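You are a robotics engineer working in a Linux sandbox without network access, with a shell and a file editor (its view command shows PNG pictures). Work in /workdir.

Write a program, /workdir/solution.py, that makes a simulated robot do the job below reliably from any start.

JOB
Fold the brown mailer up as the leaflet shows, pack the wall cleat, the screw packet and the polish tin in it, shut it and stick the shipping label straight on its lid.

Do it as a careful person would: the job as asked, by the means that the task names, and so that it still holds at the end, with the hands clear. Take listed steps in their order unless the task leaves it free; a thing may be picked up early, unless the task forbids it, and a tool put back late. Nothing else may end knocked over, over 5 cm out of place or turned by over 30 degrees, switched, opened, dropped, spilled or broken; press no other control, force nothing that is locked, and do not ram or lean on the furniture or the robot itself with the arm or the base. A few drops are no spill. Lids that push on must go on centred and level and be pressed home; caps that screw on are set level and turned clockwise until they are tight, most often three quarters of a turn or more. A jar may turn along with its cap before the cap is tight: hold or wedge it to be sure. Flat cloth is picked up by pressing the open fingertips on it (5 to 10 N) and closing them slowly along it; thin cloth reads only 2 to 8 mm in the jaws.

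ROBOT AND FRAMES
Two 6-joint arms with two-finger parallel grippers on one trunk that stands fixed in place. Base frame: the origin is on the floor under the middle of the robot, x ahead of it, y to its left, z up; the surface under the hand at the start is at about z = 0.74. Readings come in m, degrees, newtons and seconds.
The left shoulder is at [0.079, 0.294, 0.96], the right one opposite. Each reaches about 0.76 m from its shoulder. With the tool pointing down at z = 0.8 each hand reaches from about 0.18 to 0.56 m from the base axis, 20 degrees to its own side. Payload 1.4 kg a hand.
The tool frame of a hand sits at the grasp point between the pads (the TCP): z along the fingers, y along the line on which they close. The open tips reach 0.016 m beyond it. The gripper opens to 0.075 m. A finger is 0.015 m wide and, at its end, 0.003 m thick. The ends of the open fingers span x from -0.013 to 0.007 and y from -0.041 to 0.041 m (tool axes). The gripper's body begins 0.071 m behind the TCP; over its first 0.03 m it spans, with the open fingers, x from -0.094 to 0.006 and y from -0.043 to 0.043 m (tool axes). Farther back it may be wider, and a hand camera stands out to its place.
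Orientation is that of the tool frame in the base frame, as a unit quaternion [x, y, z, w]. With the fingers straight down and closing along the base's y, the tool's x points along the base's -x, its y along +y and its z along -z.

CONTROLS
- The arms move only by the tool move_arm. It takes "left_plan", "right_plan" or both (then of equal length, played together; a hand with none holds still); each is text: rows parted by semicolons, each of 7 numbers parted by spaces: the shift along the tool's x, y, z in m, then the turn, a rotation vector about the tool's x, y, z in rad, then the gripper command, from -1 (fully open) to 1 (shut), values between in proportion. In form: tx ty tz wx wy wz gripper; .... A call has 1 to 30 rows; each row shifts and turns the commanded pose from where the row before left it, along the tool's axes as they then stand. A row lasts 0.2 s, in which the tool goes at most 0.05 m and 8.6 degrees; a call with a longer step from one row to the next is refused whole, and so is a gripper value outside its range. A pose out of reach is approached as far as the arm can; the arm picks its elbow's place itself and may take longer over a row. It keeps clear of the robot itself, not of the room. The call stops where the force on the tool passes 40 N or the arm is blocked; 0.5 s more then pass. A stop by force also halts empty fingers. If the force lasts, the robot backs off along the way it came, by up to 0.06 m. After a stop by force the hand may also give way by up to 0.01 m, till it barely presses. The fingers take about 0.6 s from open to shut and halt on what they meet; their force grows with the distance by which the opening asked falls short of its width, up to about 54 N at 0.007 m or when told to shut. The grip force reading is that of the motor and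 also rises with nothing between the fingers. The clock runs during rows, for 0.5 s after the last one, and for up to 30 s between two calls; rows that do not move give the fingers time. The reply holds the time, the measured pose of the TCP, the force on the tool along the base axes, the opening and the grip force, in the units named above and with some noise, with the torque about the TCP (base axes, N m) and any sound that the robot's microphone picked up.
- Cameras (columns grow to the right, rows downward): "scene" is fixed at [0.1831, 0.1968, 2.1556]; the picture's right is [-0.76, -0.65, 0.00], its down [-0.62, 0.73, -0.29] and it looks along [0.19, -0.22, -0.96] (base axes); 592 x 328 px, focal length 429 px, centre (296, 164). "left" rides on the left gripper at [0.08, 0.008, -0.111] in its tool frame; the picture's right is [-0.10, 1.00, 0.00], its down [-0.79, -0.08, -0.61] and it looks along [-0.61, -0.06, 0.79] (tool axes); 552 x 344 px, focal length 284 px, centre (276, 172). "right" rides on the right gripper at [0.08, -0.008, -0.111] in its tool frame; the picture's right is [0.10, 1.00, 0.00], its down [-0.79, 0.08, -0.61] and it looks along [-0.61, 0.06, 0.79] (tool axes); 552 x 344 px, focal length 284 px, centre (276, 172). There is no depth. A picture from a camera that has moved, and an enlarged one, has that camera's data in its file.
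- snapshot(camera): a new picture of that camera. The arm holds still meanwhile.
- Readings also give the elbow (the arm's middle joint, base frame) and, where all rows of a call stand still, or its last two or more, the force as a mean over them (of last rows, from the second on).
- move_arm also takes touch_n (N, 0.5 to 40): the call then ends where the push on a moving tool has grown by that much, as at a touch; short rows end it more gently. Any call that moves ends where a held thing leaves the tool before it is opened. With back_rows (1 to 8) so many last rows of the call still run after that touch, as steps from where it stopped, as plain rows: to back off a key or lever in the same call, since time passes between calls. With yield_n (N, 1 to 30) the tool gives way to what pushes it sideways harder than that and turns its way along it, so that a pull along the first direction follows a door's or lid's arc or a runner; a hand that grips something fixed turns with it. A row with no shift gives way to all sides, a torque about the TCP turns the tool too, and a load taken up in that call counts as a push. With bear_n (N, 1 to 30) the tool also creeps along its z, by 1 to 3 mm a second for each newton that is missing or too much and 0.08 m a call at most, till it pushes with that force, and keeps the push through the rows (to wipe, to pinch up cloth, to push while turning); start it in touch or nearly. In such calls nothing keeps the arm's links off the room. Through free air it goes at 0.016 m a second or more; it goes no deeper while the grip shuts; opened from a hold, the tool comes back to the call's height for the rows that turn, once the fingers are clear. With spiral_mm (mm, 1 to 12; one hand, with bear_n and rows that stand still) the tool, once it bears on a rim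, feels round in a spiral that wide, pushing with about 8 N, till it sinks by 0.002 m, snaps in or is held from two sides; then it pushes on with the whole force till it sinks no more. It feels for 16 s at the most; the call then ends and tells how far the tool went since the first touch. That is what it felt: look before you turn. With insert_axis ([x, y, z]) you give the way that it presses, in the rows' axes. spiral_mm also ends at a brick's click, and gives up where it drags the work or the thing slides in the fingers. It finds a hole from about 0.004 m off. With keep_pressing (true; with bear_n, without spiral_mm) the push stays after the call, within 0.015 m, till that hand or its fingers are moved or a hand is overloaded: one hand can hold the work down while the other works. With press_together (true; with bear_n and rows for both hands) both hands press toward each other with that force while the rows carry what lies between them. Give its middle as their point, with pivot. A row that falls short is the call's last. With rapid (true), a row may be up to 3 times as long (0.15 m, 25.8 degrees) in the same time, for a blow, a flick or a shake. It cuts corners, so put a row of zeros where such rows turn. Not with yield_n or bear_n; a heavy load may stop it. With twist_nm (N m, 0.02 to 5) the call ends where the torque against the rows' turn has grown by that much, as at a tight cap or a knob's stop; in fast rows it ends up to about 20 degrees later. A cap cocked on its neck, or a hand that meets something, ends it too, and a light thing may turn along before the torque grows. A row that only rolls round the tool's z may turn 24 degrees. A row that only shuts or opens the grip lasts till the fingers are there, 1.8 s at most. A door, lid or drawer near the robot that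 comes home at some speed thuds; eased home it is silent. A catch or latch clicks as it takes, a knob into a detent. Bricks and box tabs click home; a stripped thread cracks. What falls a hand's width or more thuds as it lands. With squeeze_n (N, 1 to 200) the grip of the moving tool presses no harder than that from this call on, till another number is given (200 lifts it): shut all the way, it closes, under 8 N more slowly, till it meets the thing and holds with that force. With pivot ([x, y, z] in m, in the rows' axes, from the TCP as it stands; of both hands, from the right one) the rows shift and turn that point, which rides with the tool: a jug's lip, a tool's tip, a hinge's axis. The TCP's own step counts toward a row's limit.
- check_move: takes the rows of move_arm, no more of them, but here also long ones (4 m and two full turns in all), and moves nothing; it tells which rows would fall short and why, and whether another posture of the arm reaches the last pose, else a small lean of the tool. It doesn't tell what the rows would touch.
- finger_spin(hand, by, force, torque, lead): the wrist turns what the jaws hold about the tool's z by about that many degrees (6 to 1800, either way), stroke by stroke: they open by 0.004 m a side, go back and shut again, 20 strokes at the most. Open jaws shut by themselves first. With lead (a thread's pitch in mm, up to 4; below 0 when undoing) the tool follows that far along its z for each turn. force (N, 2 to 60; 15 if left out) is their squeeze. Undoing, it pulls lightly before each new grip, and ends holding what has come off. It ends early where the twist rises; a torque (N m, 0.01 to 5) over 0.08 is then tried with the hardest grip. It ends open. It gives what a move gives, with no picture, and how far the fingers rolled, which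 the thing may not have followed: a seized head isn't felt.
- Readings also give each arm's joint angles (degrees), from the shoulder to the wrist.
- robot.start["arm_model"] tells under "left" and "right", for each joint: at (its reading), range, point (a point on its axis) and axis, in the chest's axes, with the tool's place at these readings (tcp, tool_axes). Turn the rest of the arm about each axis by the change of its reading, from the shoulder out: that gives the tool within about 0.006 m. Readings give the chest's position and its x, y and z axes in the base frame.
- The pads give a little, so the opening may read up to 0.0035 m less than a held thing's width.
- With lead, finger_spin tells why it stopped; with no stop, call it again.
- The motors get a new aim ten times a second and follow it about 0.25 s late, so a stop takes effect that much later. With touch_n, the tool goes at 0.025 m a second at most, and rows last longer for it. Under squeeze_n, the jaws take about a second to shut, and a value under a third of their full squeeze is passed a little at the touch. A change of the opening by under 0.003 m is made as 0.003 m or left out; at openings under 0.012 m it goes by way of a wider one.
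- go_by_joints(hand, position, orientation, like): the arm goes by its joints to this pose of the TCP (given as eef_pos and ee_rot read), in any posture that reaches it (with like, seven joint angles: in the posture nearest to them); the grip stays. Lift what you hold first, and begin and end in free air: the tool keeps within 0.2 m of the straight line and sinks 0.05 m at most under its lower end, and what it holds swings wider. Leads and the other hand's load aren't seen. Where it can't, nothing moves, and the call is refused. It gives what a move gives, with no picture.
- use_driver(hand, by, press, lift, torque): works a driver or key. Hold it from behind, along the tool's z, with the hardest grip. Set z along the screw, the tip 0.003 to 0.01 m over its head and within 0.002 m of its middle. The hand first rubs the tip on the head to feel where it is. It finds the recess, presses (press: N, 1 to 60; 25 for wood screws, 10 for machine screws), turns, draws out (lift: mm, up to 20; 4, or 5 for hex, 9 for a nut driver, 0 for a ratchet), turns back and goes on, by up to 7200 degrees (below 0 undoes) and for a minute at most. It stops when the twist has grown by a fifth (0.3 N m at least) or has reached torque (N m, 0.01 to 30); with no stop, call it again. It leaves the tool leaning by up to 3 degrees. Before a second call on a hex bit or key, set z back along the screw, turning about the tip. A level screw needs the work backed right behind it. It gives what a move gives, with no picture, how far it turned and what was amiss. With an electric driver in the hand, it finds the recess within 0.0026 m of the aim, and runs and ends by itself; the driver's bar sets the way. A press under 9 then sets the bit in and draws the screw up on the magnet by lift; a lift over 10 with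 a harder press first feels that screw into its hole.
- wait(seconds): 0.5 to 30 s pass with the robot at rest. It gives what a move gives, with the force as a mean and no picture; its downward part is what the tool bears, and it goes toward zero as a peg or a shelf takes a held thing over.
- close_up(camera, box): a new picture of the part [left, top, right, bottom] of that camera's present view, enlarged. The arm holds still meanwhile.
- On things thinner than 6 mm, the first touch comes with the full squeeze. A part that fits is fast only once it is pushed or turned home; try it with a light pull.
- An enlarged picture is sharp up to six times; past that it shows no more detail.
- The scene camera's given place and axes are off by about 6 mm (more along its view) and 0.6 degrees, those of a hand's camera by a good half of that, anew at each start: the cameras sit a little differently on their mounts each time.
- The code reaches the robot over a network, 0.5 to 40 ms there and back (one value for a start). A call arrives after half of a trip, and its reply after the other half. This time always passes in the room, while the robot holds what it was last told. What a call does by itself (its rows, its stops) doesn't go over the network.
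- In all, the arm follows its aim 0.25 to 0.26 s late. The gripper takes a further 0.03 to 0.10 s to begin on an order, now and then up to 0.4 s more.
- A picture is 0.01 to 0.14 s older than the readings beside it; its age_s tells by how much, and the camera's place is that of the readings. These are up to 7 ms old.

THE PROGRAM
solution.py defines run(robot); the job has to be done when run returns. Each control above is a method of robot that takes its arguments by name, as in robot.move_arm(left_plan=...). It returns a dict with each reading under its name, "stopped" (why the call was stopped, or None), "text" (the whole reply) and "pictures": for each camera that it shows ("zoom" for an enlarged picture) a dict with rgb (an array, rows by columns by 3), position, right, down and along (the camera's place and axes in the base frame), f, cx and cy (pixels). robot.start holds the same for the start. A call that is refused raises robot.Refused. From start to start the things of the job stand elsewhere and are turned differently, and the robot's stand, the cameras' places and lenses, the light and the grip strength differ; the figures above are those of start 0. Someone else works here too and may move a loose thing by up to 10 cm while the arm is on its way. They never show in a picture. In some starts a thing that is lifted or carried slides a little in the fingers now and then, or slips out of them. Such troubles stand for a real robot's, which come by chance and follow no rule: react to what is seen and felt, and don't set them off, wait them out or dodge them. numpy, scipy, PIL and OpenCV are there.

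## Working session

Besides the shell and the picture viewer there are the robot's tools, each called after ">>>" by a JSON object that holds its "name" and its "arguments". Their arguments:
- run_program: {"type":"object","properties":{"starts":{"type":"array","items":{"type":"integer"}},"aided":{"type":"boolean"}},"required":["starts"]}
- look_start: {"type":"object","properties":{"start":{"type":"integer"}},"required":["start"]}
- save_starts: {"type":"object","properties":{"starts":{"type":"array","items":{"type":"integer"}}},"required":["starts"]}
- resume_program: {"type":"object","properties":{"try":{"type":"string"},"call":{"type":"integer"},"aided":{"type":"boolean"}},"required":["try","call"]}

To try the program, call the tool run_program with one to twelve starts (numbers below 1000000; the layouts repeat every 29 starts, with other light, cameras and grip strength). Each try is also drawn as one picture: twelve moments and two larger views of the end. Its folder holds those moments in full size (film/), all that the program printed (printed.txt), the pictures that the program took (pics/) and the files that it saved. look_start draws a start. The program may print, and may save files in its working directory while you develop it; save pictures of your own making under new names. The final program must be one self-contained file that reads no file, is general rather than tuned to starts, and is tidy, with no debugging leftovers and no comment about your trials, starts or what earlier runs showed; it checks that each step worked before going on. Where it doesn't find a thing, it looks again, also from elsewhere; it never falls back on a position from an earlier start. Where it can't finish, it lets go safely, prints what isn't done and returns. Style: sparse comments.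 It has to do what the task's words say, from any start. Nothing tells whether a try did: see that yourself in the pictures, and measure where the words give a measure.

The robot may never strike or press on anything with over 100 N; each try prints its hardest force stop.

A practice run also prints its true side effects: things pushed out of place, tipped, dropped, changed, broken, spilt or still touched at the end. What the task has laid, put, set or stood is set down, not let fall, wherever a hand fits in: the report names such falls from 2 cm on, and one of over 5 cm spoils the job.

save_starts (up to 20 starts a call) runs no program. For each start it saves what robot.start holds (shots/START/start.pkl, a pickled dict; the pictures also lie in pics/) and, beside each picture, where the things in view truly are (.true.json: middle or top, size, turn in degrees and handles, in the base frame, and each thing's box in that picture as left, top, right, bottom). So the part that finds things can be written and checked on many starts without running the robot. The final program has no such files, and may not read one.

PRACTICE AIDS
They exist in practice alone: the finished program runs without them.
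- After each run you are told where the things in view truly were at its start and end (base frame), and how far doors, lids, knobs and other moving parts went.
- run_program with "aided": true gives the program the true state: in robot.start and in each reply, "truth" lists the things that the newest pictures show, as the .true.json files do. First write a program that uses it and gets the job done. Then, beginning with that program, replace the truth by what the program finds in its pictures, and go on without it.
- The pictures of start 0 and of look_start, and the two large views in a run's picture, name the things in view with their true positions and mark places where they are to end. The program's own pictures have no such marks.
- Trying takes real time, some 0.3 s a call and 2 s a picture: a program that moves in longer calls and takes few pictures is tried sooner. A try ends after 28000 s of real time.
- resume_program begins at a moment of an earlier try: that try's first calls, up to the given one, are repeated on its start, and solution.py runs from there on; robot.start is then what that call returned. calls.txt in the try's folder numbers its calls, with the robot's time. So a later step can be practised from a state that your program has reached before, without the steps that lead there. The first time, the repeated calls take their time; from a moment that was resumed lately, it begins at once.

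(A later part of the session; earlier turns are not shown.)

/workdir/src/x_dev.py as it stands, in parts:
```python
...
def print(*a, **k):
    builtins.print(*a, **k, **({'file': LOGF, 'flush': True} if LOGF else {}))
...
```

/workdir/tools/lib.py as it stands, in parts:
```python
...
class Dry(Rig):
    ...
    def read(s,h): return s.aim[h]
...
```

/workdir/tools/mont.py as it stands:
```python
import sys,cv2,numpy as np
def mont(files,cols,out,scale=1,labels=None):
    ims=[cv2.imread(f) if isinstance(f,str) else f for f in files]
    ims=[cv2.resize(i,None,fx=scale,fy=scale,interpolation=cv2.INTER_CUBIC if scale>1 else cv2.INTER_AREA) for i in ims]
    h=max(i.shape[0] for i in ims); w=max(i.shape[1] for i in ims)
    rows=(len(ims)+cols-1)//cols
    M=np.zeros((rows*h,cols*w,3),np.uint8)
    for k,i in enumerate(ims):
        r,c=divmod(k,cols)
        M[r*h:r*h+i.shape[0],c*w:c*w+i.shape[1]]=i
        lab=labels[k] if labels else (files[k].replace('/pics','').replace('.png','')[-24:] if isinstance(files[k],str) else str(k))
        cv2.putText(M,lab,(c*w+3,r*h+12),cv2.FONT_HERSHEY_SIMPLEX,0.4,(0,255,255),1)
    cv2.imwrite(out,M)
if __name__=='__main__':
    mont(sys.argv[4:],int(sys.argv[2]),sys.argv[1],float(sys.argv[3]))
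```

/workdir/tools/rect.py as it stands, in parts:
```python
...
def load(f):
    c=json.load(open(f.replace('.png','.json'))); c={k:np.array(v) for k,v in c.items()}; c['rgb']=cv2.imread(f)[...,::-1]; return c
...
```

```bash
cd /workdir && for s in 0 1 6 9 12 14 20 25 28; do echo "== $s"; sed -n '/^CK 4/,/^CK 5/p' runs/087_start$s/log.txt | grep -E 'Looking|seen|shut|drag|HEARD|250|hold' | cut -c1-125 | sed 's/  */ /g'; done; grep -n "^39[3-9]\|^40[0-4]" runs/087_start23/calls.txt | head -3;  python3 - <<'E'
exec(open('/workdir/tools/lib.py').read())
L=pickle.load(open('/workdir/runs/087_start23/log.pkl','rb'))
for n,aim,r,o in L:
    if 393<=n<=404: print(n,[l for l in r['text'].split('\n') if not re.match(r'(left|right)_|chest|time|(left|right) joints',l)])
E
```

```text
== 0
[220] seen [390.5 -1.7] -88.0 0.82 back=85 | (392 1 -88 0) back=85 front=84 Lbe=89 Rbe=88 Rfe=90
[229] 250 l [94.7 -6.4 26.7] [-0.1 -1.1 0.5] w22.4 
[230] shut l [98.5 -8.2 28.2] [ 0.2 -0.2 0.8] w8.4 
 [232] HEARD heard: click, click
[232] drag l [99.2 -6.1 17.5] [-3.3 0.7 12.3] w9.5 
[233] hold l [98.4 -6. 19. ] [ 1.7 -1.6 2.2] w8.4 
[240] seen [387.5 55.5] -90.3 0.34 | (388 59 -91 0) back=86 front=88 Lbe=90 Lfe=90 Linner=99 Louter=90 Ltop=81 Rfe=90
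[249] 250 r [91.8 -3.5 31.2] [-0.8 3. 7.5] w21.7 
[250] shut r [96.4 -2. 33.3] [-2.1 -0.8 2.2] w8.7 
 [252] HEARD heard: click, click
[252] drag r [97. -0.4 25. ] [-4.7 -0.2 17.6] w9.1 
[253] hold r [97.3 1.2 28.1] [-0.8 3.1 -2.6] w8.7 
[262] seen [374.5 -45.1] -71.4 0.63 lid=-0 | (374 -43 -72 0) front=89 Louter=90 Ltop=80 Rbe=90 Rfe=90 Rinner=99 Router=90 Rto
== 1
[214] seen [389.4 -2.9] -85.0 0.70 back=85 | (390 -3 -85 0) back=86 front=83 Lbe=89 Rbe=91 Rfe=92
[223] 250 l [92.4 -4.7 31.5] [-1.6 0.4 4.7] w21.7 
[224] shut l [93.4 -5.9 30.7] [-5. 4.7 11.9] w16.3 
[226] shut l [100.1 -6.6 30.2] [-0.8 0.9 -0.1] w8.4 
 [228] HEARD heard: click, click
[228] drag l [101.2 -3.9 17.3] [-3.4 1.4 16.8] w9.3 
[229] hold l [101.2 -3. 18.9] [ 0.9 -1.9 4.9] w8.6 
[236] seen [385. 62.8] -89.5 0.19 | (384 64 -89 1) back=86 front=87 Lbe=90 Lfe=90 Linner=100 Louter=90 Ltop=80 Rfe=92
[245] 250 r [87.1 -4.8 29.7] [-0.6 1. 1.4] w22.2 
[246] shut r [94.3 -5.1 30. ] [-1.6 -0.2 2.5] w8.6 
 [248] HEARD heard: click, click
[248] drag r [94.6 -3.1 19.8] [-6.7 -1.7 15.8] w9.3 
[249] hold r [93.8 -2.3 21.7] [-1.5 0.1 3.6] w8.6 
[259] seen [371.1 -36. ] -71.0 0.51 lid=-0 | (371 -37 -71 0) front=89 Ltop=79 Rbe=90 Rfe=90 Rinner=98 Router=90 Rtop=81
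== 6
[483] seen [382.9 -20.5] -86.3 0.71 back=86 | (383 -19 -86 0) back=86 front=85 Lbe=91 Rbe=90 Rfe=90
[492] 250 l [91.8 -8.9 28.7] [-3.6 -1. 15.1] w23.6 
[493] shut l [91.2 -9.7 29.3] [-5. 5.6 9.7] w18.2 
[495] shut l [ 95.4 -10.6 30.7] [-1.9 1.9 -1.2] w8.4 
 [497] HEARD heard: click, click
[497] drag l [97.6 -7.4 17. ] [-3.6 1.3 17.5] w9.5 
[498] hold l [93.1 -8.7 18.5] [-4.6 6.7 3.9] w8.7 
[505] seen [386.8 32.1] -88.9 0.27 | (385 34 -88 0) back=87 front=86 Lbe=90 Lfe=90 Linner=100 Louter=90 Ltop=80 Rfe=90
[514] 250 r [93.6 -8.2 28.2] [-3.6 2.8 13.4] w23.6 
[515] shut r [92.8 -7.2 29.3] [-1.8 -2.5 5.9] w17.3 
[517] shut r [99. -7.4 31.1] [-0.9 -0. 0.1] w8.4 
 [519] HEARD heard: click, click
[519] drag r [99.6 -4. 17.9] [-4.5 0.1 15.5] w9.3 
[520] hold r [99.7 -3. 19.3] [-1.9 2.8 4.5] w8.6 
[528] seen [370.3 -52. ] -70.4 0.48 lid=0 | (370 -51 -70 0) front=89 Louter=90 Ltop=80 Rinner=98 Router=90 Rtop=82
== 9
[201] seen [387. 1.4] -85.3 0.63 back=87 | (385 3 -85 0) back=87 front=86 Lbe=89 Rbe=90 Rfe=91
[210] 250 l [93.4 -6.9 28. ] [-4. -2.8 14.3] w22.8 
[211] shut l [92.7 -7.8 29.1] [-3.8 5.3 5.6] w18.7 
[213] shut l [100.3 -9. 31.8] [-2. 1. -0.5] w8.5 
 [215] HEARD heard: click, click
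[215] drag l [100.9 -5.3 16.4] [-4.3 1.6 15.4] w9.5 
[216] hold l [100.6 -4.7 17.5] [ 0.6 -2.7 5.2] w8.5 
[223] seen [387.9 59.3] -90.7 0.29 | (384 60 -90 0) back=87 front=88 Lbe=90 Lfe=90 Linner=98 Louter=90 Ltop=82 Rfe=91
[232] 250 r [92.3 -8.6 27.2] [-4.8 1.9 17.5] w23.5 
[233] shut r [90.7 -7.2 28.2] [-4.5 -4.9 9. ] w17.3 
[235] shut r [96.5 -6.6 29.7] [-0.5 -0.2 0.7] w8.5 
 [237] HEARD heard: click, click
[237] drag r [97.3 -3.5 16.6] [-4.2 -0.8 15.5] w9.5 
[238] hold r [96.8 -3.1 17.4] [-2.9 0.4 10. ] w8.5 
[246] seen [375.3 -27.6] -69.9 0.53 lid=-0 | (373 -26 -70 0) Lbe=90 Louter=90 Ltop=82 Rfe=90 Rinner=98 Router=90 Rtop=82
== 12
[188] seen [393.8 -0.6] -82.0 0.75 back=86 | (393 -1 -82 0) back=86 front=84 Lbe=89 Rbe=92 Rfe=89
[197] 250 l [93.5 -7.2 27.1] [-2.8 -0.4 10.9] w23.1 
[198] shut l [97.9 -7.8 28.4] [-1.8 1.6 4.9] w8.5 
 [200] HEARD heard: click, click
[200] drag l [99.3 -4.6 17.4] [-4.4 1.1 17.9] w9.4 
[201] hold l [99.1 -4. 18.5] [-0.9 -2.5 6. ] w8.5 
[208] seen [390.7 54.3] -89.9 0.23 | (388 51 -90 2) back=87 front=88 Lbe=90 Lfe=90 Linner=99 Louter=90 Ltop=81 Rfe=88
[217] 250 r [90.2 -7.4 27.3] [-3.5 3.5 10.7] w23.8 
[218] shut r [95.7 -6.1 27.9] [-2.8 -1.5 6.1] w8.5 
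 [220] HEARD heard: click, click
[220] drag r [96. -3.9 18.2] [-4.5 -1. 17. ] w9.2 
[221] hold r [95.4 -3.3 19.2] [-4.1 -2.8 6.5] w8.5 
[229] seen [372.4 -34.6] -70.8 0.66 lid=-0 | (371 -35 -71 0) Louter=90 Ltop=81 Rbe=90 Rfe=90 Rinner=99 Router=90 Rtop=80
== 14
[280] seen [387.6 -2.7] -88.2 0.79 back=86 | (387 -2 -88 0) back=86 front=86 Lbe=90 Rbe=90 Rfe=90
[289] 250 l [93.4 -7. 29.1] [-6.1 -0.9 18.2] w22.8 
[290] shut l [91.9 -6.7 30.1] [-4.6 4.9 10.3] w18.6 
[292] shut l [98.7 -6.6 31.2] [-2. 1.5 -1.1] w8.4 
 [294] HEARD heard: click, click
[294] drag l [99.5 -4.3 18.3] [-4.4 0.4 17. ] w9.3 
[295] hold l [99. -3.3 19.9] [-3.4 3.1 3.3] w8.4 
[302] seen [385.5 53.5] -90.1 0.39 | (385 55 -90 0) back=86 front=87 Lbe=90 Lfe=90 Linner=100 Louter=90 Ltop=81 Rfe=90
[311] 250 r [90.8 -9. 28.7] [-4.4 -1. 11.9] w22.5 
[312] shut r [90.7 -8.2 29.9] [-3.6 -4.4 5.2] w16.2 
[314] shut r [97. -8. 32.] [0.5 1.7 0.1] w8.4 
 [316] HEARD heard: click, click
[316] drag r [96.6 -5.1 19.4] [-4.8 -0.7 15.8] w9.3 
[317] hold r [95.3 -5. 21.5] [-2.3 -2.1 3.3] w8.4 
[325] seen [374.2 -35.6] -70.8 0.68 lid=-0 | (374 -35 -71 0) front=89 Louter=90 Ltop=80 Rbe=90 Rinner=98 Router=90 Rtop=81
== 20
[252] seen [384.3 -4.8] -86.9 0.78 back=86 | (385 -5 -87 0) back=86 front=85 Lbe=90 Rbe=91 Rfe=90
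[261] 250 l [95. -7.9 26.9] [-5.6 -1.5 18. ] w23.0 
[262] shut l [94.9 -8. 27.6] [-5.6 5. 8.6] w18.8 
[264] shut l [100.1 -8.5 30.7] [-1.6 1.3 -0.4] w8.4 
 [266] HEARD heard: click, click
[266] drag l [101.5 -5.2 17. ] [-4.3 2.7 18.6] w9.2 
[267] hold l [102. -4. 18.2] [-4.1 0.7 8.9] w8.7 
[274] seen [390.6 52.1] -89.1 0.37 | (390 52 -89 1) back=87 front=87 Lbe=90 Lfe=90 Linner=100 Louter=90 Ltop=80 Rfe=90
[283] 250 r [89.8 -8.4 28.8] [-4.4 2. 16.2] w23.0 
[284] shut r [89.6 -7.2 29.4] [-5.7 -5.5 10. ] w18.5 
[286] shut r [95.1 -6.1 30.2] [-1.7 -1.1 -0.7] w8.4 
 [288] HEARD heard: click, click
[288] drag r [96.2 -3.6 18.9] [-7.9 -3.2 19.1] w9.5 
[289] hold r [95.4 -2.4 20.5] [-5.2 -4.2 4.3] w8.7 
[297] seen [371.4 -31.6] -71.6 0.57 lid=-0 | (371 -32 -71 0) front=89 Louter=90 Ltop=80 Rbe=90 Rinner=98 Router=90 Rtop=81
== 25
[232] seen [378.3 -2.4] -89.8 0.77 back=85 | (377 -3 -90 0) back=85 front=85 Lbe=90 Rbe=89 Rfe=90
[241] 250 l [94.4 -6.8 31.1] [-2.7 2.3 6.7] w19.3 
[242] shut l [99.1 -6.8 30.2] [-2.6 0.7 14.4] w8.5 
 [244] HEARD heard: click, click
[244] drag l [99. -3.5 16.3] [-4.1 0.5 16. ] w9.5 
[245] hold l [99.1 -2.4 17.3] [-5.8 2.8 5.9] w8.5 
[252] seen [388. 52.4] -90.5 0.39 | (387 52 -90 1) back=86 front=88 Lbe=90 Lfe=90 Linner=99 Louter=90 Ltop=81 Rfe=89
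[261] 250 r [90.4 -8.5 29.9] [-2.8 -3. 4.7] w19.8 
[262] shut r [90.7 -9. 29.7] [-2.5 -2.7 9.5] w16.3 
[264] shut r [97.6 -8. 30.1] [-0.5 0.8 -0.1] w8.5 
 [266] HEARD heard: click, click
[266] drag r [97.9 -5.1 17.3] [-3.6 -0.9 14.3] w9.5 
[267] hold r [97.6 -4.1 18.8] [0.6 3.2 4.4] w8.5 
[277] seen [373.4 -36.3] -71.2 0.76 lid=-0 | (372 -37 -71 0) front=89 Louter=90 Ltop=81 Rbe=90 Rinner=98 Router=90 Rtop=82
== 28
[202] seen [396.6 19.3] -87.4 0.69 back=85 | (396 19 -87 0) back=86 front=84 Lbe=90 Rbe=89 Rfe=90
[211] 250 l [93.3 -6.2 31.1] [-2.6 1.6 4.6] w19.2 
[212] shut l [94.2 -6.8 30.3] [-5.8 5.5 11.7] w14.6 
[214] shut l [98.8 -9.1 30.1] [-1.6 1.2 -0. ] w8.4 
 [216] HEARD heard: click, click
[216] drag l [99.8 -5.9 16.8] [-4.3 1.2 17.7] w9.3 
[217] hold l [99.4 -5.1 17.9] [-3.5 1.1 5.2] w8.4 
[224] seen [388. 119.] -89.6 0.41 | (386 118 -89 0) back=86 front=88 Lbe=90 Lfe=90 Linner=99 Louter=90 Ltop=81 Rfe=90
[233] 250 r [94.7 -3.7 33.8] [-4. 2.8 13. ] w21.4 
[234] shut r [92.1 -3.1 34.2] [-3.6 -5.1 7.5] w18.3 
[236] shut r [92.1 -3.6 37.2] [-3.1 -5.7 2.3] w15.5 
[238] shut r [93.8 -3.7 38.8] [-1.6 -3.5 0.7] w12.4 
Looking again, as the tabs of the right wall do not click home
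[249] seen [387.4 120.8] -90.2 0.34 | (385 120 -90 0) front=88 Lbe=90 Lfe=90 Linner=98 Louter=90 Ltop=81
[256] seen [384.8 117.3] -90.3 0.29 | (382 118 -90 1) back=88 front=88 Lbe=90 Lfe=90 Linner=99 Louter=90 Ltop=81 Rinner=107
[265] 250 r [99.7 -3.3 27.9] [-0.2 -1.2 0.6] w22.0 
[266] shut r [100.8 -4.1 29.9] [-1.8 -1.6 -1.4] w8.4 
[268] drag r [101. -3.4 22.6] [-3.7 -2.9 16.4] w9.0 
[270] shut r [105.1 -3.9 28.9] [-0.2 0.4 -6.4] w8.4 
[272] drag r [100.4 -2.5 18. ] [-1. -1.7 5.5] w9.0 
[274] shut r [106.3 -3.6 33.4] [ 0.5 1.2 -6.9] w8.7 
[276] drag r [99.8 -2.5 20.1] [-3.2 -2. 11.9] w9.0 
Looking again, as the tabs of the right wall do not click home
[286] seen [381.6 117. ] -90.0 0.32 | (379 116 -90 0) front=88 Lbe=90 Lfe=90 Linner=100 Louter=90 Ltop=80
[293] seen [380.1 111.4] -89.4 0.24 | (378 116 -89 0) back=87 front=88 Lbe=90 Lfe=90 Linner=101 Louter=90 Ltop=80 Rinner=106
[302] 250 r [98.5 -2.2 29. ] [-0.1 0.6 2.5] w22.0 
[303] shut r [96.3 -1.9 29.4] [-0.2 0.7 -0.1] w8.7 
 [305] HEARD heard: click, click
[305] drag r [96.2 -1. 24.5] [-8.2 -2.2 20.1] w9.3 
[306] hold r [95. 0.2 27.6] [1. 4. 2.2] w8.7 
[314] seen [371.5 -16.3] -71.5 0.49 lid=-0 | (370 -17 -71 0) Lbe=90 Louter=90 Ltop=79 Rfe=90 Rinner=99 Router=90 Rtop=81
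393:393 686.2 s move_arm
394:394 687.1 s move_arm
395:395 689.5 s move_arm
393 []
394 []
395 []
396 []
397 []
398 []
399 []
400 []
401 []
402 []
403 []
404 []
```

```bash
cd /workdir && sed -n '/^CK 5/,$p' runs/087_start20/log.txt | cut -c1-170 | grep -v 'File\|\^\^' | head -34; echo; sed -n '/^CK 8/,$p' runs/087_start14/log.txt | cut -c1-190 | grep -v 'File\|\^\^' | head -60; cat src/j_label.py
```

```text
CK 5 297 t 515.3
[300]    cleat 0.95 [318.8 356.5] 91 | [321. 352. 748.] -89.0
[300]   packet 0.92 [435.7 344.4] 89 | [440. 341. 748.] -91.0
[300]   sh tin 0.82 [248.9 286.8] -179 | [251. 282. 748.] -139.0
[302]    cleat 0.92 [320.  358.4] 91 | [321. 352. 748.] -89.0
[305] low [-7.9  2.   7. ] [-0.7 -4.9 38.9]
  [306] STOPPED stopped in row 1 (left hand): the force on the tool passed its limit at 44 N (the readings are from after the stop); the commanded pose is now the measure
Looking again, as stopped in row 1 (left hand): the force on the tool passed its limit at 44 N (the readings are from after the stop); the commanded pose is now the measu
[311] seen [371.3 -31.5] -71.6 0.63 lid=-0 | (371 -32 -71 0) front=89 Louter=90 Ltop=80 Rbe=90 Rinner=98 Router=90 Rtop=81
[312] in box wall cleat 0.01
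[315]    cleat 0.88 [298.5 389.2] 89 | [287. 382. 748.] -92.0
[315]   packet 0.92 [436.4 346.8] 88 | [440. 341. 748.] -91.0
[315]   sh tin 0.84 [249.1 288.1] 175 | [251. 282. 748.] -139.0
[315] stage wall cleat [  0. -40.   0.]
[315] tight travel left 10.3
[324] shove 3 3 [-2.9 -3.  -8.6] [-0.1 -0.6  2.9] 15 [ 2.3  0.8 -9.1]
[325]   end [ -6.5 -16.6 -11.1] [ 2.   1.1 -1.6] [298.5 349.2] 88.6
[328] seen [371.3 -31.5] -71.6 0.65 lid=-0 | (371 -32 -71 0) Linner=100 Louter=90 Ltop=80 Rbe=90 Rinner=98 Router=90 Rtop=81
[329] in box wall cleat 0.01
[332]    cleat 0.88 [299.5 391.2] 89 | [286. 383. 748.] -91.0
[332]   packet 0.92 [435.5 346.8] 88 | [440. 341. 748.] -91.0
[332]   sh tin 0.79 [249.1 288.9] 165 | [251. 282. 748.] -139.0
[332] stage wall cleat [  0. -40.   0.]
[332] tight travel left 10.3
[341] shove 3 3 [-4.4 -2.1 -7.7] [-0.5 -1.2  3.8] 15 [ 0.6  1.8 -7.9]
[342]   end [ -6.1 -17.7  -9.9] [ 2.   1.2 -1.7] [298.5 349.2] 88.6
[345] seen [371.2 -31.6] -71.6 0.64 lid=-0 | (371 -32 -71 0) Linner=100 Louter=90 Ltop=80 Rbe=90 Rinner=98 Router=90 Rtop=81
[346] in box wall cleat 0.01
[349]    cleat 0.89 [298.1 390.6] 89 | [286. 383. 748.] -91.0
[349]   packet 0.93 [435.  345.8] 88 | [440. 341. 748.] -91.0
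[349]   sh tin 0.80 [248.5 288.5] -179 | [251. 282. 748.] -139.0
[349] stage wall cleat [  0. -40.   0.]
[349] tight travel left 10.3
[358] shove 3 3 [-2.1 -3.  -7.4] [-0.5 -0.1  3.5] 15 [ 1.5  0.5 -8.2]

CK 8 467 t 850.0
[470] label 0.93 [ 244.6 -391.8  815. ] [ 244.8 -391.4  814.9] -107.8 [ 6.3 12.2] [0.248, -0.387, 0.815]
[470] plan 90 -40 75 45 0.00 [430.   -2.1] -70.0
[478] shove 7 7 [-0.8  0.5 -0.3] [-7.1  3.5 18.3] 39 [ 1.9 -0.8 -0. ] [-0.7  0.  -0.2] [-2.4 -2.3  7.7] 39 [1.1 1.3 0.3]
[479]   end [ 9.5 -0.7  1.6] [-2.  -0.3  4.6] [10.2 -2.3  2.8] [-3.8 -2.4  1.8] [430.   -2.1] -70.0
[485] seen [413.5  -5.4] -86.6 0.47 | None back=91 front=89 Linner=99 Lwing=92 Louter=90 Ltop=80 lid=88 Rinner=98 Rwing=92 Router=90 Rtop=81 tuck=92
[492] shove 5 5 [-0.5 -0.  -0.2] [-4.7  2.4 13.7] 39 [ 2.2 -0.4  0.4] [-2.8 -2.2 -0.9] [-3.6 -2.1  9.2] 39 [0. 0. 0.]
[493]   end [-1.9 -5.7  0.6] [-0.6  5.8  6.9] [9.  1.7 2.3] [-4.1 -1.8  1. ] [430.   -2.1] -70.0
[499] seen [419.9  -5.5] -79.5 0.42 | (420 -5 -80 0) back=91 front=89 Linner=98 Lwing=92 Louter=90 Ltop=81 lid=91 Rinner=98 Rwing=92 Router=90 Rtop=81 tuck=89
[508] shove 4 4 [-0.1 -0.7 -0.1] [-5.7  3.8 10.6] 39 [ 1.7 -1.4 -0.7] [-0.1  1.1 -0.6] [-3.2 -1.6  8.2] 39 [ 3.3  1.8 -0.1]
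[509]   end [-0.5 -2.9 -0.1] [2.9 3.6 8.1] [5.2 0.9 0.7] [-7.5 -3.1  5.6] [430.   -2.1] -70.0
[515] seen [424.6  -3.2] -73.0 0.43 | (425 -3 -73 0) front=89 Lfe=90 Linner=98 Lwing=92 Louter=90 Ltop=81 lid=91 Rinner=98 Rwing=92 Router=90 Rtop=81 tuck=89
[517] press [ -3.1 -37.6  69.1] [ 0.1 -0.3 13.5]
[523] seen [424.5  -3.1] -72.9 0.40 | (425 -3 -73 0) back=91 front=89 Linner=98 Lwing=92 Louter=90 Ltop=81 lid=91 Rinner=98 Rwing=92 Router=90 Rtop=81 tuck=89
[526] label 1.00 [ 244.8 -391.4  815. ] [ 244.9 -391.6  814.9] -107.9 [ 6.2 13.2] [0.248, -0.387, 0.815]
[526] plan 90 -40 75 45 0.00 [424.5  -3.1] -72.9
[530] ready [-28.2 -22.1   0.4] [-1.7 -1.9  2.1] 75.0 None
[533] pinched [-28.9 -17.1  17.1] [ 0.6 -0.7  1.1] 0.00 None
[538] seen [424.5  -3.2] -72.9 0.39 | (425 -3 -73 0) back=91 front=89 Linner=98 Lwing=92 Louter=90 Ltop=81 lid=91 Rinner=98 Rwing=92 Router=90 Rtop=81 tuck=89
[543] in hand 0.01 [ 0.  -6.9 -0. ] [ 0.2 -0.   0.3]
[544] in hand 0.00 [0. 0. 0.] [0. 0. 0.]
[547] label 0.95 [ 244.9 -391.6  815. ] [ 244.3 -391.4  814.9] -107.9 [ 7.8 12. ] [0.248, -0.387, 0.815]
[551] label 1.00 [ 244.9 -391.6  815. ] [ 244.1 -391.4  814.8] -108.0 [ 8.9 14.8] [0.248, -0.387, 0.815]
[551] plan 90 -40 70 45 0.00 [424.5  -3.2] -72.9
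Looking again, as a pose was out of reach
[561] label 1.00 [ 244.1 -391.4  815. ] [ 244.8 -391.6  814.9] -108.0 [ 5.9 15.5] [0.248, -0.387, 0.815]
[561] plan 90 -40 75 45 0.00 [424.5  -3.2] -72.9
[565] ready [-28.3 -23.   -0.1] [-1.   0.4  2.6] 74.4 None
[568] pinched [-29.3 -18.6  15.7] [ 2.8  0.7 -0.5] 0.00 None
[573] seen [424.5  -3.2] -72.9 0.39 | (425 -3 -73 0) back=91 front=89 Linner=98 Lwing=92 Louter=90 Ltop=81 lid=91 Rinner=98 Rwing=92 Router=90 Rtop=81 tuck=89
[578] in hand 0.38 [ -3.9 -14.6  -0. ] [ 5.8  0.  -1.8]
[579] in hand 0.00 [0. 0. 0.] [0. 0. 0.]
[582] label 0.33 [ 244.7 -391.7  815. ] [ 262.5 -411.7  814.7] -105.7 [ 1.2 -2.4] [0.207, -0.394, 0.913]
[587] laid [-25.4 -25.8  23.9] [-0.2  0.   8.2] 0.00 None
Looking again, as a pose was out of reach
[597] press [-13.6  30.5  70.5] [ 1.  -0.6 14.6]
[599] press [19.7 31.7 70.7] [-1.7  1.8 11.8]
[601] press [52.9 33.4 70.9] [-1.1  1.6 13.6]
[603] press [47.7 -1.8 70.1] [-1.9  2.6 14. ]
[605] press [17.1 -2.8 69.9] [ 0.6 -0.9 14.1]
[607] press [-12.7  -3.1  69.3] [-3.1  2.3 11.7]
[609] press [-14.8 -39.4  69. ] [-2.3  2.7 11.5]
[611] press [ 19.6 -36.8  69.8] [ 1.3 -0.8 11.1]
[613] press [ 49.5 -37.   69.4] [-2.4  3.  10.9]
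[619] seen [424.7  -3.1] -73.0 0.38 | (425 -2 -73 0) front=89 Linner=98 Lwing=92 Louter=90 Ltop=81 lid=91 Rfe=90 Rinner=98 Rwing=92 Router=90 Rtop=81 tuck=89
[620] stuck 0.20 [  2.2 -16.7   0. ] [-0.  -0.   0.2]
Traceback (most recent call last):
<run_path>.Trouble: the label does not lie straight on the lid

(425 -2 -73 0) front=89 Linner=98 Lwing=92 Louter=90 Ltop=81 lid=91 Rfe=90 Rinner=98 Rwing=92 Router=90 Rtop=81 tuck=89


# ---------------------------------------------------------------- labelling

LABEL_SPOT = pose(None, vec(20, 0, 69.5) * MM)
FOLD = -16.7  # where the label's free end bends (mm from its middle)


class Pinch:
    """How the right hand holds the label's near end: its roll and sideways lean, and how deep the jaws take it (mm)."""

    def __init__(self, roll, lean):
        self.roll, self.lean, self.depth = roll, lean, 15

    def at(self, frame, slope, y, z, off=0):
        """The pose with the fingers sloping down toward a label's far end, their tips off mm above a place."""
        R = frame[:3, :3] @ turn(EX, 90 - slope) @ turn(EY, self.lean) @ turn(EZ, self.roll) @ axes(-EZ, -EY)
        place = vec(np.clip(0.8 * self.lean, -28, 28), y + off * sind(slope), z + off * cosd(slope))
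        return tool(R, apply(frame, place * MM))

    def lifting(self, label, slope):
        """Poses and jaw widths with which the lower finger lifts the label's free end until the jaws hold it."""
        wide = min((self.depth * sind(slope) + 10) / cosd(slope) + 2, 74)
        shallow = min(self.depth, (wide * cosd(slope) - 10) / sind(slope))  # keeps the upper finger off the feeder

        def jaws(share, jaw, off, back=0):
            angle, depth = slope * share, np.interp(share, (0.35, 0.8), (shallow, self.depth))
            y, z = vec(FOLD - back, 0) + (50 + FOLD) * vec(-cosd(angle), sind(angle)) + depth * vec(cosd(slope), -sind(slope))
            return self.at(label, slope, y, z, off * cosd(slope) + jaw / 2), jaw * MM

        return ([jaws(0, wide, 0, 8 + shallow * cosd(slope)), jaws(0, wide, 0)]
                + [jaws(share, np.interp(share, (0.4, 1), (wide, 12)), 3) for share in np.linspace(0.125, 1, 8)]
                + [jaws(1, jaw, 2.4) for jaw in (8, 4, 0)])

    def bowed(self, frame, slope, share):
        """The pose that holds the label with its far end down, from flat (0) to just touching (1)."""
        low, free = vec(50 - FOLD, 0) + (50 + FOLD - self.depth) * vec(cosd(slope), sind(slope)), 100 - self.depth
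        angle = np.interp(share, (0, 1), (np.degrees(np.arctan2(low[1], low[0])) + 2, hanging(slope)))
        reach = np.interp(share, (0, 0.5, 1), (norm(low), 0.3 * norm(low) + 0.7 * free, free))
        return self.at(frame, slope, 50 - reach * cosd(angle), reach * sind(angle))

    def leaving(self, frame, slope):
        return [self.at(frame, slope, y, z) for y, z in ((-42, 13), (-56, 10), (-70, 14), (-80, 45))]


def hanging(slope):
    return slope + 8 * cosd(slope)


def thumb(rig, frame, right):
    """The roomiest pose in which the left hand holds the laid label down beside the right hand, and its room."""
    options = [tool(leaning(yaw, lean), apply(frame, vec(x, 28, 0) * MM), CORNER)
               for yaw in range(-120, 1, 20) for lean in (25, 40) for x in (0, -20, 20)]
    rooms = [min(rig.ease('left', T, None, 0), apart(rig, T, right) - 10, 30) for T in options]
    return options[int(np.argmax(rooms))], max(rooms)


def plan_label(rig, label, box, tried):
    """Chooses the pinch, the slopes to take and to lay the label at, its frame on the lid and the box's place."""
    def room(T, jaw, spare=0):
        return rig.ease('right', T, None, jaw, spare)

    takes = []
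    for roll, lean, slope in itertools.product((90, -90), (0, 20, -20, -30, -40, -60), (35, 45, 55, 65, 70, 75)):
        pinch = Pinch(roll, lean)
        least = min(*[room(T, jaw, 12) for T, jaw in pinch.lifting(label, slope)[::3]],
                    room(shifted(pinch.bowed(label, slope, 1), EZ * 0.05), 0))
        if least > 9:
            takes.append((abs(slope - 42) + abs(lean) / 2 + 3 * max(20 - least, 0) + 12 * tried.count((roll, lean, slope)), pinch, slope))
    places = [(0, box)] + [(25 + abs(yaw + 90) / 4 + 100 * abs(y), on_table(x, box[1, 3] + y, yaw))
                           for x in (0.38, 0.43) for y in (0, -0.05) for yaw in (-90, -70, -50, -110)]
    lays = [(cost + abs(slope - 45) + flip / 4, slope, LABEL_SPOT @ pose(turn(EZ, flip)), place)
            for cost, place in places for slope in (45, 55, 65, 75) for flip in (0, 180)]
    for (_, pinch, take), (_, lay, spot, place) in sorted(itertools.product(takes, lays), key=lambda p: p[0][0] + p[1][0]):
        frame = place @ spot
        low = pinch.bowed(frame, lay, 0)
        poses = [low, shifted(pinch.bowed(frame, lay, 1), EZ * 0.05)] + pinch.leaving(frame, lay)
        if all(room(T, 0.008) > 20 for T in poses) and thumb(rig, frame, low)[1] > 15:
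            return pinch, take, lay, spot, place
    raise Trouble('the right hand cannot reach the label')


def take_label(rig, label, pinch, slope):
    """Peels the label off its feeder."""
    path = pinch.lifting(label, slope)
    first, jaw = path[0]
    travel(rig, 'right', shifted(first, EZ * 0.04 - first[:3, 2] * 0.04), None, jaw)
    extra = settle(rig, 'right', shifted(first, EZ * 0.015), jaw, 3 * MM)
    extra = settle(rig, 'right', first, jaw, 1.5 * MM, extra)
    dbg_label(rig, 'ready', label)
    path = [(shifted(T, extra), jaw) for T, jaw in path]
    rig.go('right', *path[1:6], step=0.003, rest=2)
    rig.go('right', *path[6:10], step=0.003, rest=2)
    try:
        rig.go('right', *path[10:], step=0.003, rest=2)
    except Trouble:
        rig.go('right', (rig.goal('right'), 0), rest=3)
    dbg_label(rig, 'pinched', label)
    rig.go('right', *[shifted(pinch.bowed(label, slope, share), extra) for share in (0.25, 0.5, 0.75, 1)], step=0.004, rest=1)
    rig.go('right', shifted(rig.goal('right'), EZ * 0.05), step=0.015)


def aim_label(rig, pinch, slope, frame):
    """Holds the label over a frame and sees how it sits in the jaws: the frame to steer by, or None where it does not show."""
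    nominal = pinch.bowed(frame, slope, 1)
    travel(rig, 'right', shifted(nominal, EZ * 0.05))
    settle(rig, 'right', shifted(nominal, EZ * 0.02), 0, MM)
    hangs = tool(frame[:3, :3] @ turn(EX, -hanging(slope)), apply(frame, EY * 0.05), EY * 0.05)
    guess = rig.where('right') @ inv(nominal) @ hangs
    for look in (lambda: rig.zoom(apply(guess, flat(rectangle(LABEL))), 0.04), lambda: rig.look('left')):
        view, sd = look(), vec(0.008, 0.012, 0.0001, 0.03, 0.002, 0.06)
        label, share = max((fit_label([view], guess @ pose(None, -EY * deeper), sd, (10, 6, 4, 2, 1.5)) for deeper in (0, 0.012)),
                           key=lambda fit: fit[1])
        slid = gap(guess, label)
        dbg_note('in hand', round(share, 2), slid[:3] * 1000, np.degrees(slid[3:]))
        if share > 0.55:
            pinch.depth = np.clip(pinch.depth - slid[1] / MM, 8, 32)
            return frame @ inv(nudge(slid * (1, 0, 0, 0, 0, 1)))
    return None


def lay_label(rig, pinch, slope, frame, aim):
    """Rolls the held label on to the lid from its far edge, holds it down and slides the fingers out."""
    travel(rig, 'right', shifted(pinch.bowed(aim, slope, 1), EZ * 0.025))
    extra = settle(rig, 'right', shifted(pinch.bowed(aim, slope, 1), EZ * 0.012), 0, MM)
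    rig.go('right', *[shifted(pinch.bowed(aim, slope, share), extra) for share in np.linspace(1, 0, 7)], step=0.004, rest=1)
    dbg_label(rig, 'laid', frame)
    T, _ = thumb(rig, frame, rig.where('right'))
    travel(rig, 'left', shifted(T, EZ * 0.02 - T[:3, 2] * 0.04), None, 0)
    rig.go('left', shifted(T, EZ * 0.012), step=0.015)
    rig.go('left', rig.arm['left'].pushing(T, -EZ * 6), step=0.005, rest=3)
    dbg_note('thumb', apply(inv(frame), apply(rig.where('left'), TIP)) * 1000, rig.force('left'))
    rig.go('right', (rig.goal('right'), 0.008), rest=3)
    rig.go('right', *[shifted(T, extra) for T in pinch.leaving(aim, slope)], step=0.004, rest=1)
    dbg_label(rig, 'left', frame)
    rig.go('left', shifted(T, EZ * 0.03), step=0.01)
    travel(rig, 'right', parked('right'), None, JAW)


def press_lid(rig, mailer, points):
    """Presses on the shut lid at some points about the label's middle (mm)."""
    spots = [tool(leaning(-50, 20), apply(mailer.place @ LABEL_SPOT, vec(x, y, 0) * MM), CORNER) for x, y in points]
    travel(rig, 'left', shifted(spots[0], EZ * 0.04), None, 0)
    for T in spots:
        above = shifted(T, EZ * 0.012)
        rig.go('left', above, rig.arm['left'].pushing(T, -EZ * 7), step=0.008, rest=2)
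        dbg_note('press', tipat(rig, mailer, 'left'), rig.force('left'))
        rig.go('left', above, step=0.01)
    rig.go('left', shifted(rig.goal('left'), EZ * 0.04))
    travel(rig, 'left', parked('left'), None, JAW)
```

```bash
cd /workdir && for s in 0 1 6 9 12 25 28; do echo "== $s"; sed -n '/^CK 8/,$p' runs/087_start$s/log.txt | grep -E 'Looking|plan|ready|pinched|in hand|laid|thumb|left|stuck|label' | cut -c1-135 | sed 's/  */ /g'; done; cat src/d_xlabel.py | sed -n 1,60p
```

```text
== 0
[414] label 1.00 [ 534.2 -401.7 815. ] [ 533.4 -401.4 815.6] -80.3 [-0.5 2.1] [0.534, -0.397, 0.815]
[414] plan 90 0 45 45 0.00 [378.2 -9.6] -85.1
[419] ready [ 0.7 -47.1 0.5] [ 0.9 -0.4 2.7] 31.2 None
[422] pinched [ 2.9 -29. 14.6] [ 3.1 -1.2 0.1] 0.00 None
[430] in hand 0.92 [-1.8 -1.7 -0. ] [-0.1 -0.4 -0.3]
[435] laid [ 0.5 -24.9 17.9] [-1.6 -0.6 4.3] 0.00 None
[438] thumb [19.7 22.9 3.1] [ 2.6 -0.2 12.9]
[440] left [ -1. -77.5 43. ] [ 0.6 -0.5 -3.5] 8.4 None
[465] stuck 1.00 [ 0.4 8. -0. ] [2. 0. 0.9]
== 1
[407] label 1.00 [ 474.6 -406.5 815. ] [ 474.6 -406.8 813.3] -53.6 [0.2 7.4] [0.479, -0.401, 0.815]
[407] plan -90 -40 45 45 0.00 [430. 0.] -50.0
[467] label 1.00 [ 472.4 -406.3 815. ] [ 475.3 -406.7 813. ] -53.5 [-1.2 7.4] [0.479, -0.401, 0.815]
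[467] plan -90 -40 45 45 0.00 [430. -11.6] -50.0
[505] label 0.97 [ 472.6 -406.2 815. ] [ 475.4 -406.9 813.2] -53.7 [-3.9 9. ] [0.479, -0.401, 0.815]
[505] plan -90 -40 45 45 0.00 [427.1 -6.1] -49.1
[511] ready [-27.7 -47.4 0.7] [-2. 1.2 2.9] 31.2 None
[514] pinched [-25.4 -30.3 14.7] [-0.4 0.5 3.9] 0.20 None
[523] in hand 0.39 [-0.5 -0.6 -0. ] [ -2. 0. -20.7]
[524] in hand 0.12 [3.3 0.4 0. ] [-0.9 0. 1.2]
[527] label 0.40 [ 473.7 -406.6 815. ] [ 481.6 -385.4 815.7] -143.5 [-0.8 0.6] [0.407, -0.392, 0.872]
[532] laid [-28.2 -27.5 18.3] [-0.9 -0.4 3.4] 0.20 None
[537] thumb [ 0.3 21.6 4.4] [ 3.9 1. 11.7]
[539] left [-28.6 -77.4 45.2] [ 2.1 3.1 -2.1] 8.2 None
[567] stuck 1.00 [0.2 7.3 0.3] [ 0.1 -0. 0.7]
== 6
[688] label 1.00 [ 558.7 -464.9 815. ] [ 558.7 -465.3 815.1] -115.5 [-7.2 14.6] [0.56, -0.459, 0.815]
[688] plan 90 0 45 45 0.00 [381.2 -3.4] -86.4
[694] ready [ 0.4 -47.4 -0.2] [ 0.3 -0.5 1.9] 31.0 None
[697] pinched [ -0.2 -27.4 11.8] [ 4.7 -0.6 0.1] 0.20 None
[707] in hand 0.90 [-1.1 -7.8 -0. ] [-0.4 -1.2 -0.9]
[712] laid [ 0.2 -21.5 12.8] [-0.9 -2.1 5.6] 0.20 None
[716] thumb [23.4 22.4 3.6] [-2.3 3.9 11.6]
[718] left [ -0.2 -79. 40.7] [ 0.8 0.9 -2.4] 8.4 None
[745] stuck 1.00 [ 0.9 7.1 -0.4] [ 0. -0. 1.6]
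== 9
[400] label 0.97 [ 328.8 -397.5 815. ] [ 327.4 -397.4 818.8] -72.8 [2.3 2.4] [0.331, -0.395, 0.815]
[400] plan 90 -20 70 45 0.00 [373.6 -4.9] -84.1
[405] ready [-15.5 -21.4 -0.5] [ 0.7 -0.5 -0.1] 72.4 None
[408] pinched [-15.9 -22. 17.2] [3.1 0.9 0.2] 0.30 None
[416] in hand 0.81 [ -3.4 -19.7 0. ] [-0.2 0. 1. ]
[421] laid [-13. -16.1 7.5] [ 0.9 -0.9 2.2] 0.30 None
[425] thumb [23. 23. 3.] [-3.5 3.6 8.9]
[427] left [-12.2 -76.3 46.7] [ 0.8 1.3 -2.5] 8.5 None
[453] stuck 1.00 [ 6.5 5.8 -0.3] [ 2.2 0. -0.2]
== 12
[373] label 0.95 [ 350.6 -386.7 815. ] [ 349.5 -387. 816. ] -80.6 [ 2.1 10.8] [0.352, -0.382, 0.815]
[373] plan 90 0 75 45 0.00 [369.8 1. ] -84.7
[378] ready [ 0.2 -22.2 -0.1] [0.3 0.2 1.3] 74.2 None
[381] pinched [ -1.1 -19.4 16.3] [3.5 0.8 0.3] 0.30 None
[389] in hand 0.89 [-0.1 -4.7 0. ] [ 0.1 -0.1 -0.7]
[393] laid [ -1.8 -22.7 13.3] [-1.5 -1.7 6.4] 0.30 None
[397] thumb [20.8 23. 3.6] [ 3.8 2.5 15.2]
[399] left [ -2.3 -78.6 41.1] [ 0.9 0.7 -2.7] 8.5 None
[424] stuck 1.00 [ 0.6 6.3 -0.3] [ 1.9 -0. 1.2]
== 25
[467] label 0.97 [ 278.8 -390.5 815. ] [ 277.9 -390.6 816.3] -101.7 [0.8 3.5] [0.281, -0.387, 0.815]
[467] plan 90 0 75 45 0.00 [376. -4.2] -86.9
[471] ready [ 0.1 -21.1 0.2] [ 1.3 -1.8 1.8] 74.0 None
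[474] pinched [ -0.4 -19.4 18. ] [2.8 0. 0.2] 0.10 None
[480] in hand 0.91 [-0.8 -3.4 -0.1] [ 0.4 -0.5 -0.3]
[484] laid [ 1. -24.9 14.8] [ 1.3 -0.2 3. ] 0.10 None
[488] thumb [-1.3 23. 3.3] [ 0.7 1.9 11.7]
[490] left [ -0.9 -77.6 43.1] [-0.2 1.1 -2.8] 8.3 None
[515] stuck 1.00 [ 0.2 5.6 -0.1] [ 1.6 -0. 0.6]
== 28
[459] label 0.95 [ 481.2 -354.8 815. ] [ 481.2 -354.5 814.7] -57.9 [1.1 1. ] [0.484, -0.352, 0.815]
[459] plan -90 -20 45 45 0.00 [430. 23.7] -50.0
[532] label 0.99 [ 481. -354.5 815. ] [ 481.3 -355.3 814.9] -58.0 [-0.1 1.8] [0.484, -0.352, 0.815]
[532] plan 90 -40 45 45 0.00 [414.7 8.4] -69.9
[537] ready [-27.3 -46.7 1. ] [-0.2 1.6 3.7] 31.3 None
[540] pinched [-26.3 -27.9 14.3] [-1.4 -0. 4.3] 0.00 None
[550] in hand 0.22 [-6.8 -5.2 -0. ] [ 1.4 -0. -4.2]
[551] in hand 0.00 [0. 0. 0.] [0. 0. 0.]
[554] label 0.24 [ 481.2 -355.3 815. ] [ 490.4 -331.3 815.1] -147.7 [-0.6 0.1] [0.438, -0.357, 0.898]
[559] laid [-27.7 -25.4 21. ] [-1.6 -1.8 7.3] 0.00 None
[563] thumb [ 4.6 20.6 5.9] [-3. 3.4 12.9]
[565] left [-28. -75.9 40.8] [ 1.3 5.3 -3.3] 8.1 None
[593] stuck 1.00 [-1.3 4.9 -0.1] [ 1.5 0. -1.5]


LABEL = vec(92, 100) * MM
FEEDER = vec((-60, -31), (60, -31), (60, 91), (-60, 91)) * MM
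FEEDER_TOP = TABLE + 0.075


def rectangle(size):
    return vec((-1, -1), (1, -1), (1, 1), (-1, 1)) * size / 2


def unprinted(view, at):
    """The picture's brightness with fine print at this place wiped out."""
    width = 2 * int(4 * MM * view.f / norm(at - view.T[:3, 3])) + 3
    return cv2.morphologyEx(view.light, cv2.MORPH_CLOSE, np.ones((width, width), np.uint8))


def find_label(view, bench):
    """Best match for a white, printed label on a dark feeder on the mat: its pose, with y into the feeder."""
    step, half = 3 * MM, 46
    low = vec(bench.front, bench.right) - half * step
    pixels = view.project(grid(low, vec(bench.back, (bench.left + bench.right) / 2) + half * step, step, FEEDER_TOP))
    light = np.log(view.sample(view.light, pixels, 60) + 10).astype(np.float32)
    white = cv2.morphologyEx(light, cv2.MORPH_CLOSE, np.ones((5, 5), np.uint8))
    green = view.sample(view.green, pixels, 0) > 0.06
    grey = ~green & (view.sample(view.warm, pixels, 1) < 0.09)

    def mean(image, shape):
        return cv2.matchTemplate(np.float32(image), shape / shape.sum(), cv2.TM_CCORR)

    best = (-np.inf, None)
    for yaw in range(-134, -45, 4):
        label, body, both, around = (stencil(outlines, yaw, step, half) for outlines in (
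            [rectangle(LABEL - 0.006)], [FEEDER * 0.95], [rectangle(LABEL + 0.008)], [FEEDER * 1.25]))
        rest = body * (1 - both)
        match = ((mean(white, label) - mean(white, rest)) * np.minimum(mean(white - light, label) / 0.08, 1)
                 * mean(grey, label) * mean(grey, rest) ** 2 * mean(green, around * (1 - body) * (1 - both)))
        _, score, _, spot = cv2.minMaxLoc(match)
        if score > best[0]:
            best = (score, pose(turn(EZ, yaw), (*(low + (vec(*spot) + half) * step), FEEDER_TOP)))
    return best[1]


def fit_label(views, start, sd, spans=(8, 4, 2, 1.5)):
    """Fits a flat label's pose to its edges (spans in mm); also the share of the edges that fit."""
    corners = flat(rectangle(LABEL))
    points = np.concatenate([np.linspace(a, b, 22)[1:-1] for a, b in zip(corners, np.roll(corners, -1, 0))])
    out = np.repeat([-EY, EX, EY, -EX], 20, 0)
    images = [unprinted(view, start[:3, 3]) for view in views]
    x = np.zeros(6)
    for span in spans:
        T, found = start @ nudge(x * sd), []
        for view, image in zip(views, images):
            s = np.arange(-span - 1, span + 1.01, 0.25)
            line = view.sample(image, view.project(apply(T, points[:, None] + s[:, None] * MM * out[:, None])))
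            drop = np.nan_to_num(line[:, :-8] - line[:, 8:]).clip(0)
            peak = (drop * (drop > 0.7 * drop.max(1)[:, None])) ** 2
            offset = peak @ s[4:-4] / (peak.sum(1) + 1e-9)
            ok = drop.max(1) > 0.1 * np.nan_to_num(line).max(1) + 1
            found.append((view, view.rays(view.project(apply(T, points + offset[:, None] * MM * out)))[ok], ok))
```

```bash
cd /workdir && cat src/x3.py src/x4.py; cat /tmp/t3.py; sed -n 60,107p src/d_xlabel.py
```

```text
def run(robot):
    global CAMS
    job = Job(Counter(robot)); rig = job.rig
    try:
        job.look_round()
        save('1', rig, k=1, **{n: v for n, v in vars(job).items() if n != 'rig'})
        label = locate_label(rig, job.mailer)
        pinch, take, lay, spot, place = plan_label(rig, label, job.stations.shutting)
        dbg_note('plan', pinch.roll, pinch.lean, take, lay, heading(spot), place[:2, 3] * 1000, heading(place))
        CAMS = ('right',)
        take_label(rig, label, pinch, take)
        dbg_label(rig, 'taken', label)
        aim = aim_label(rig, pinch, lay, place @ spot)
        builtins.print('RESULT', take, aim is not None, pinch.depth)
    except Exception as e:
        print(traceback.format_exc()[-900:])
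        builtins.print('FAILED', ROBOT.n, repr(e)[:200])
def run(robot):
    global CAMS
    rig, st = restore(robot); st.pop('k'); job = mk(Job, dict(st, rig=rig))
    label = locate_label(rig, job.mailer)
    pinch, slope, lay, spot, place = plan_label(rig, label, job.stations.shutting)
    path = pinch.lifting(label, slope)
    first, jaw = path[0]
    travel(rig, 'right', shifted(first, EZ * 0.04 - first[:3, 2] * 0.04), None, jaw)
    extra = settle(rig, 'right', shifted(first, EZ * 0.015), jaw, 3 * MM)
    extra = settle(rig, 'right', first, jaw, 1.5 * MM, extra)
    CAMS = ('right',)
    for T, jaw in path[1:]:
        rig.go('right', (shifted(T, extra), jaw), step=0.003)
        dbg_label(rig, 'step', label)
exec(open('/workdir/tools/lib.py').read())
LB=pickle.load(open('/tmp/lb.pkl','rb'))
D=Dry(quiet=True)
for n,(b,st) in sorted(LB.items()):
    D.bench=mk(Bench,b); tried=[]; out=[]
    for k in range(3):
        try: pinch,take,lay,spot,place=plan_label(D,D.bench.label,st['shutting'],tried)
        except Trouble as e: out.append('NONE'); break
        P=pinch.lifting(D.bench.label,take)
        out.append('%d %d t%d l%d f%d %s e%d'%(pinch.roll,pinch.lean,take,lay,heading(spot),'' if place is st['shutting'] else '(%d %d %d)'%(*(place[:2,3]*1000),heading(place)),min(D.ease('right',T,None,j) for T,j in P)))
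        tried.append((pinch.roll,pinch.lean,take))
    print(n,(D.bench.label[:2,3]*1000).round(),round(heading(D.bench.label)),' | '.join(out),flush=True)
            found.append((view, view.rays(view.project(apply(T, points + offset[:, None] * MM * out)))[ok], ok))

        def misfit(x):
            back, r = inv(start @ nudge(x * sd)), []
            for view, rays, ok in found:
                eye, d = apply(back, view.T[:3, 3]), rays @ back[:3, :3].T
                r.append(((eye - d * eye[2] / d[:, 2:] - points[ok]) * out[ok]).sum(1) / MM)
            return np.concatenate(r)

        x = least_squares(lambda x: np.r_[misfit(x) / (0.2 * span), x], x, loss='cauchy').x
    return start @ nudge(x * sd), (np.abs(misfit(x)) < 1.2).sum() / len(points) / len(views)


class Bench:
    """The free part of the table, up to the leaflet's foot, and the label on its feeder."""

    def __init__(self, views):
        step, low = 5 * MM, vec(0.1, -0.95)
        ground = grid(low, (1.15, 0.75), step, TABLE)
        mat, paper = np.zeros(ground.shape[:2], bool), np.ones(ground.shape[:2], bool)
        for view in views:
            pixels = view.project(ground)
            mat |= view.sample(view.green, pixels, 0) > 0.07
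            paper &= (view.sample(view.light, pixels, 0) > 1.35 * MAT.mean()) & (view.sample(view.warm, pixels, 1) < 0.08)
        mat = cv2.morphologyEx(np.uint8(mat), cv2.MORPH_OPEN, np.ones((3, 3), np.uint8))
        x, y = ground[..., 0], ground[..., 1]
        mat &= np.abs(y - (y * mat).sum() / (mat.sum() + 1)) < 0.65
        xs, ys = x[0, mat.sum(0) > 15], y[mat.sum(1) > 15, 0]
        if len(xs) < 50 or len(ys) < 50:
            raise Trouble('the table is not to be seen')
        self.front, self.right, self.left = xs[0], ys[0], ys[-1]
        paper &= (x > self.front + 0.35) & (x < xs[-1]) & (y > self.right + 0.02) & (y < self.left - 0.02)
        count, parts, stats, _ = cv2.connectedComponentsWithStats(np.uint8(paper))
        self.back = x[parts == 1 + stats[1:, cv2.CC_STAT_AREA].argmax()].min() if count > 1 else xs[-1]
        self.label, self.items, self.sightings = None, {}, {}

    def holds(self, place):
        return self.front - 0.02 < place[0, 3] < self.back + 0.2 and self.right < place[1, 3] < self.left + 0.02

    def clearance(self, centres, radii):
        """The least room between spheres and the feeder, the leaflet and what stands on either side of the table."""
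        x, y, z = centres.T
        rooms = [self.back + 0.35 * (z - TABLE) - x, y - self.right + 0.025,
                 np.max([self.left + 0.05 - y, self.front - 0.02 - x, z - np.where(x > 0.55, 1.0, 0.89)], 0)]
        if self.label is not None:
            p = apply(inv(self.label), centres)
            rooms.append(np.hypot(distance_to(FEEDER, p[:, :2]), p[:, 2].clip(0)))
        return (np.min(rooms, 0) - radii).min()
```

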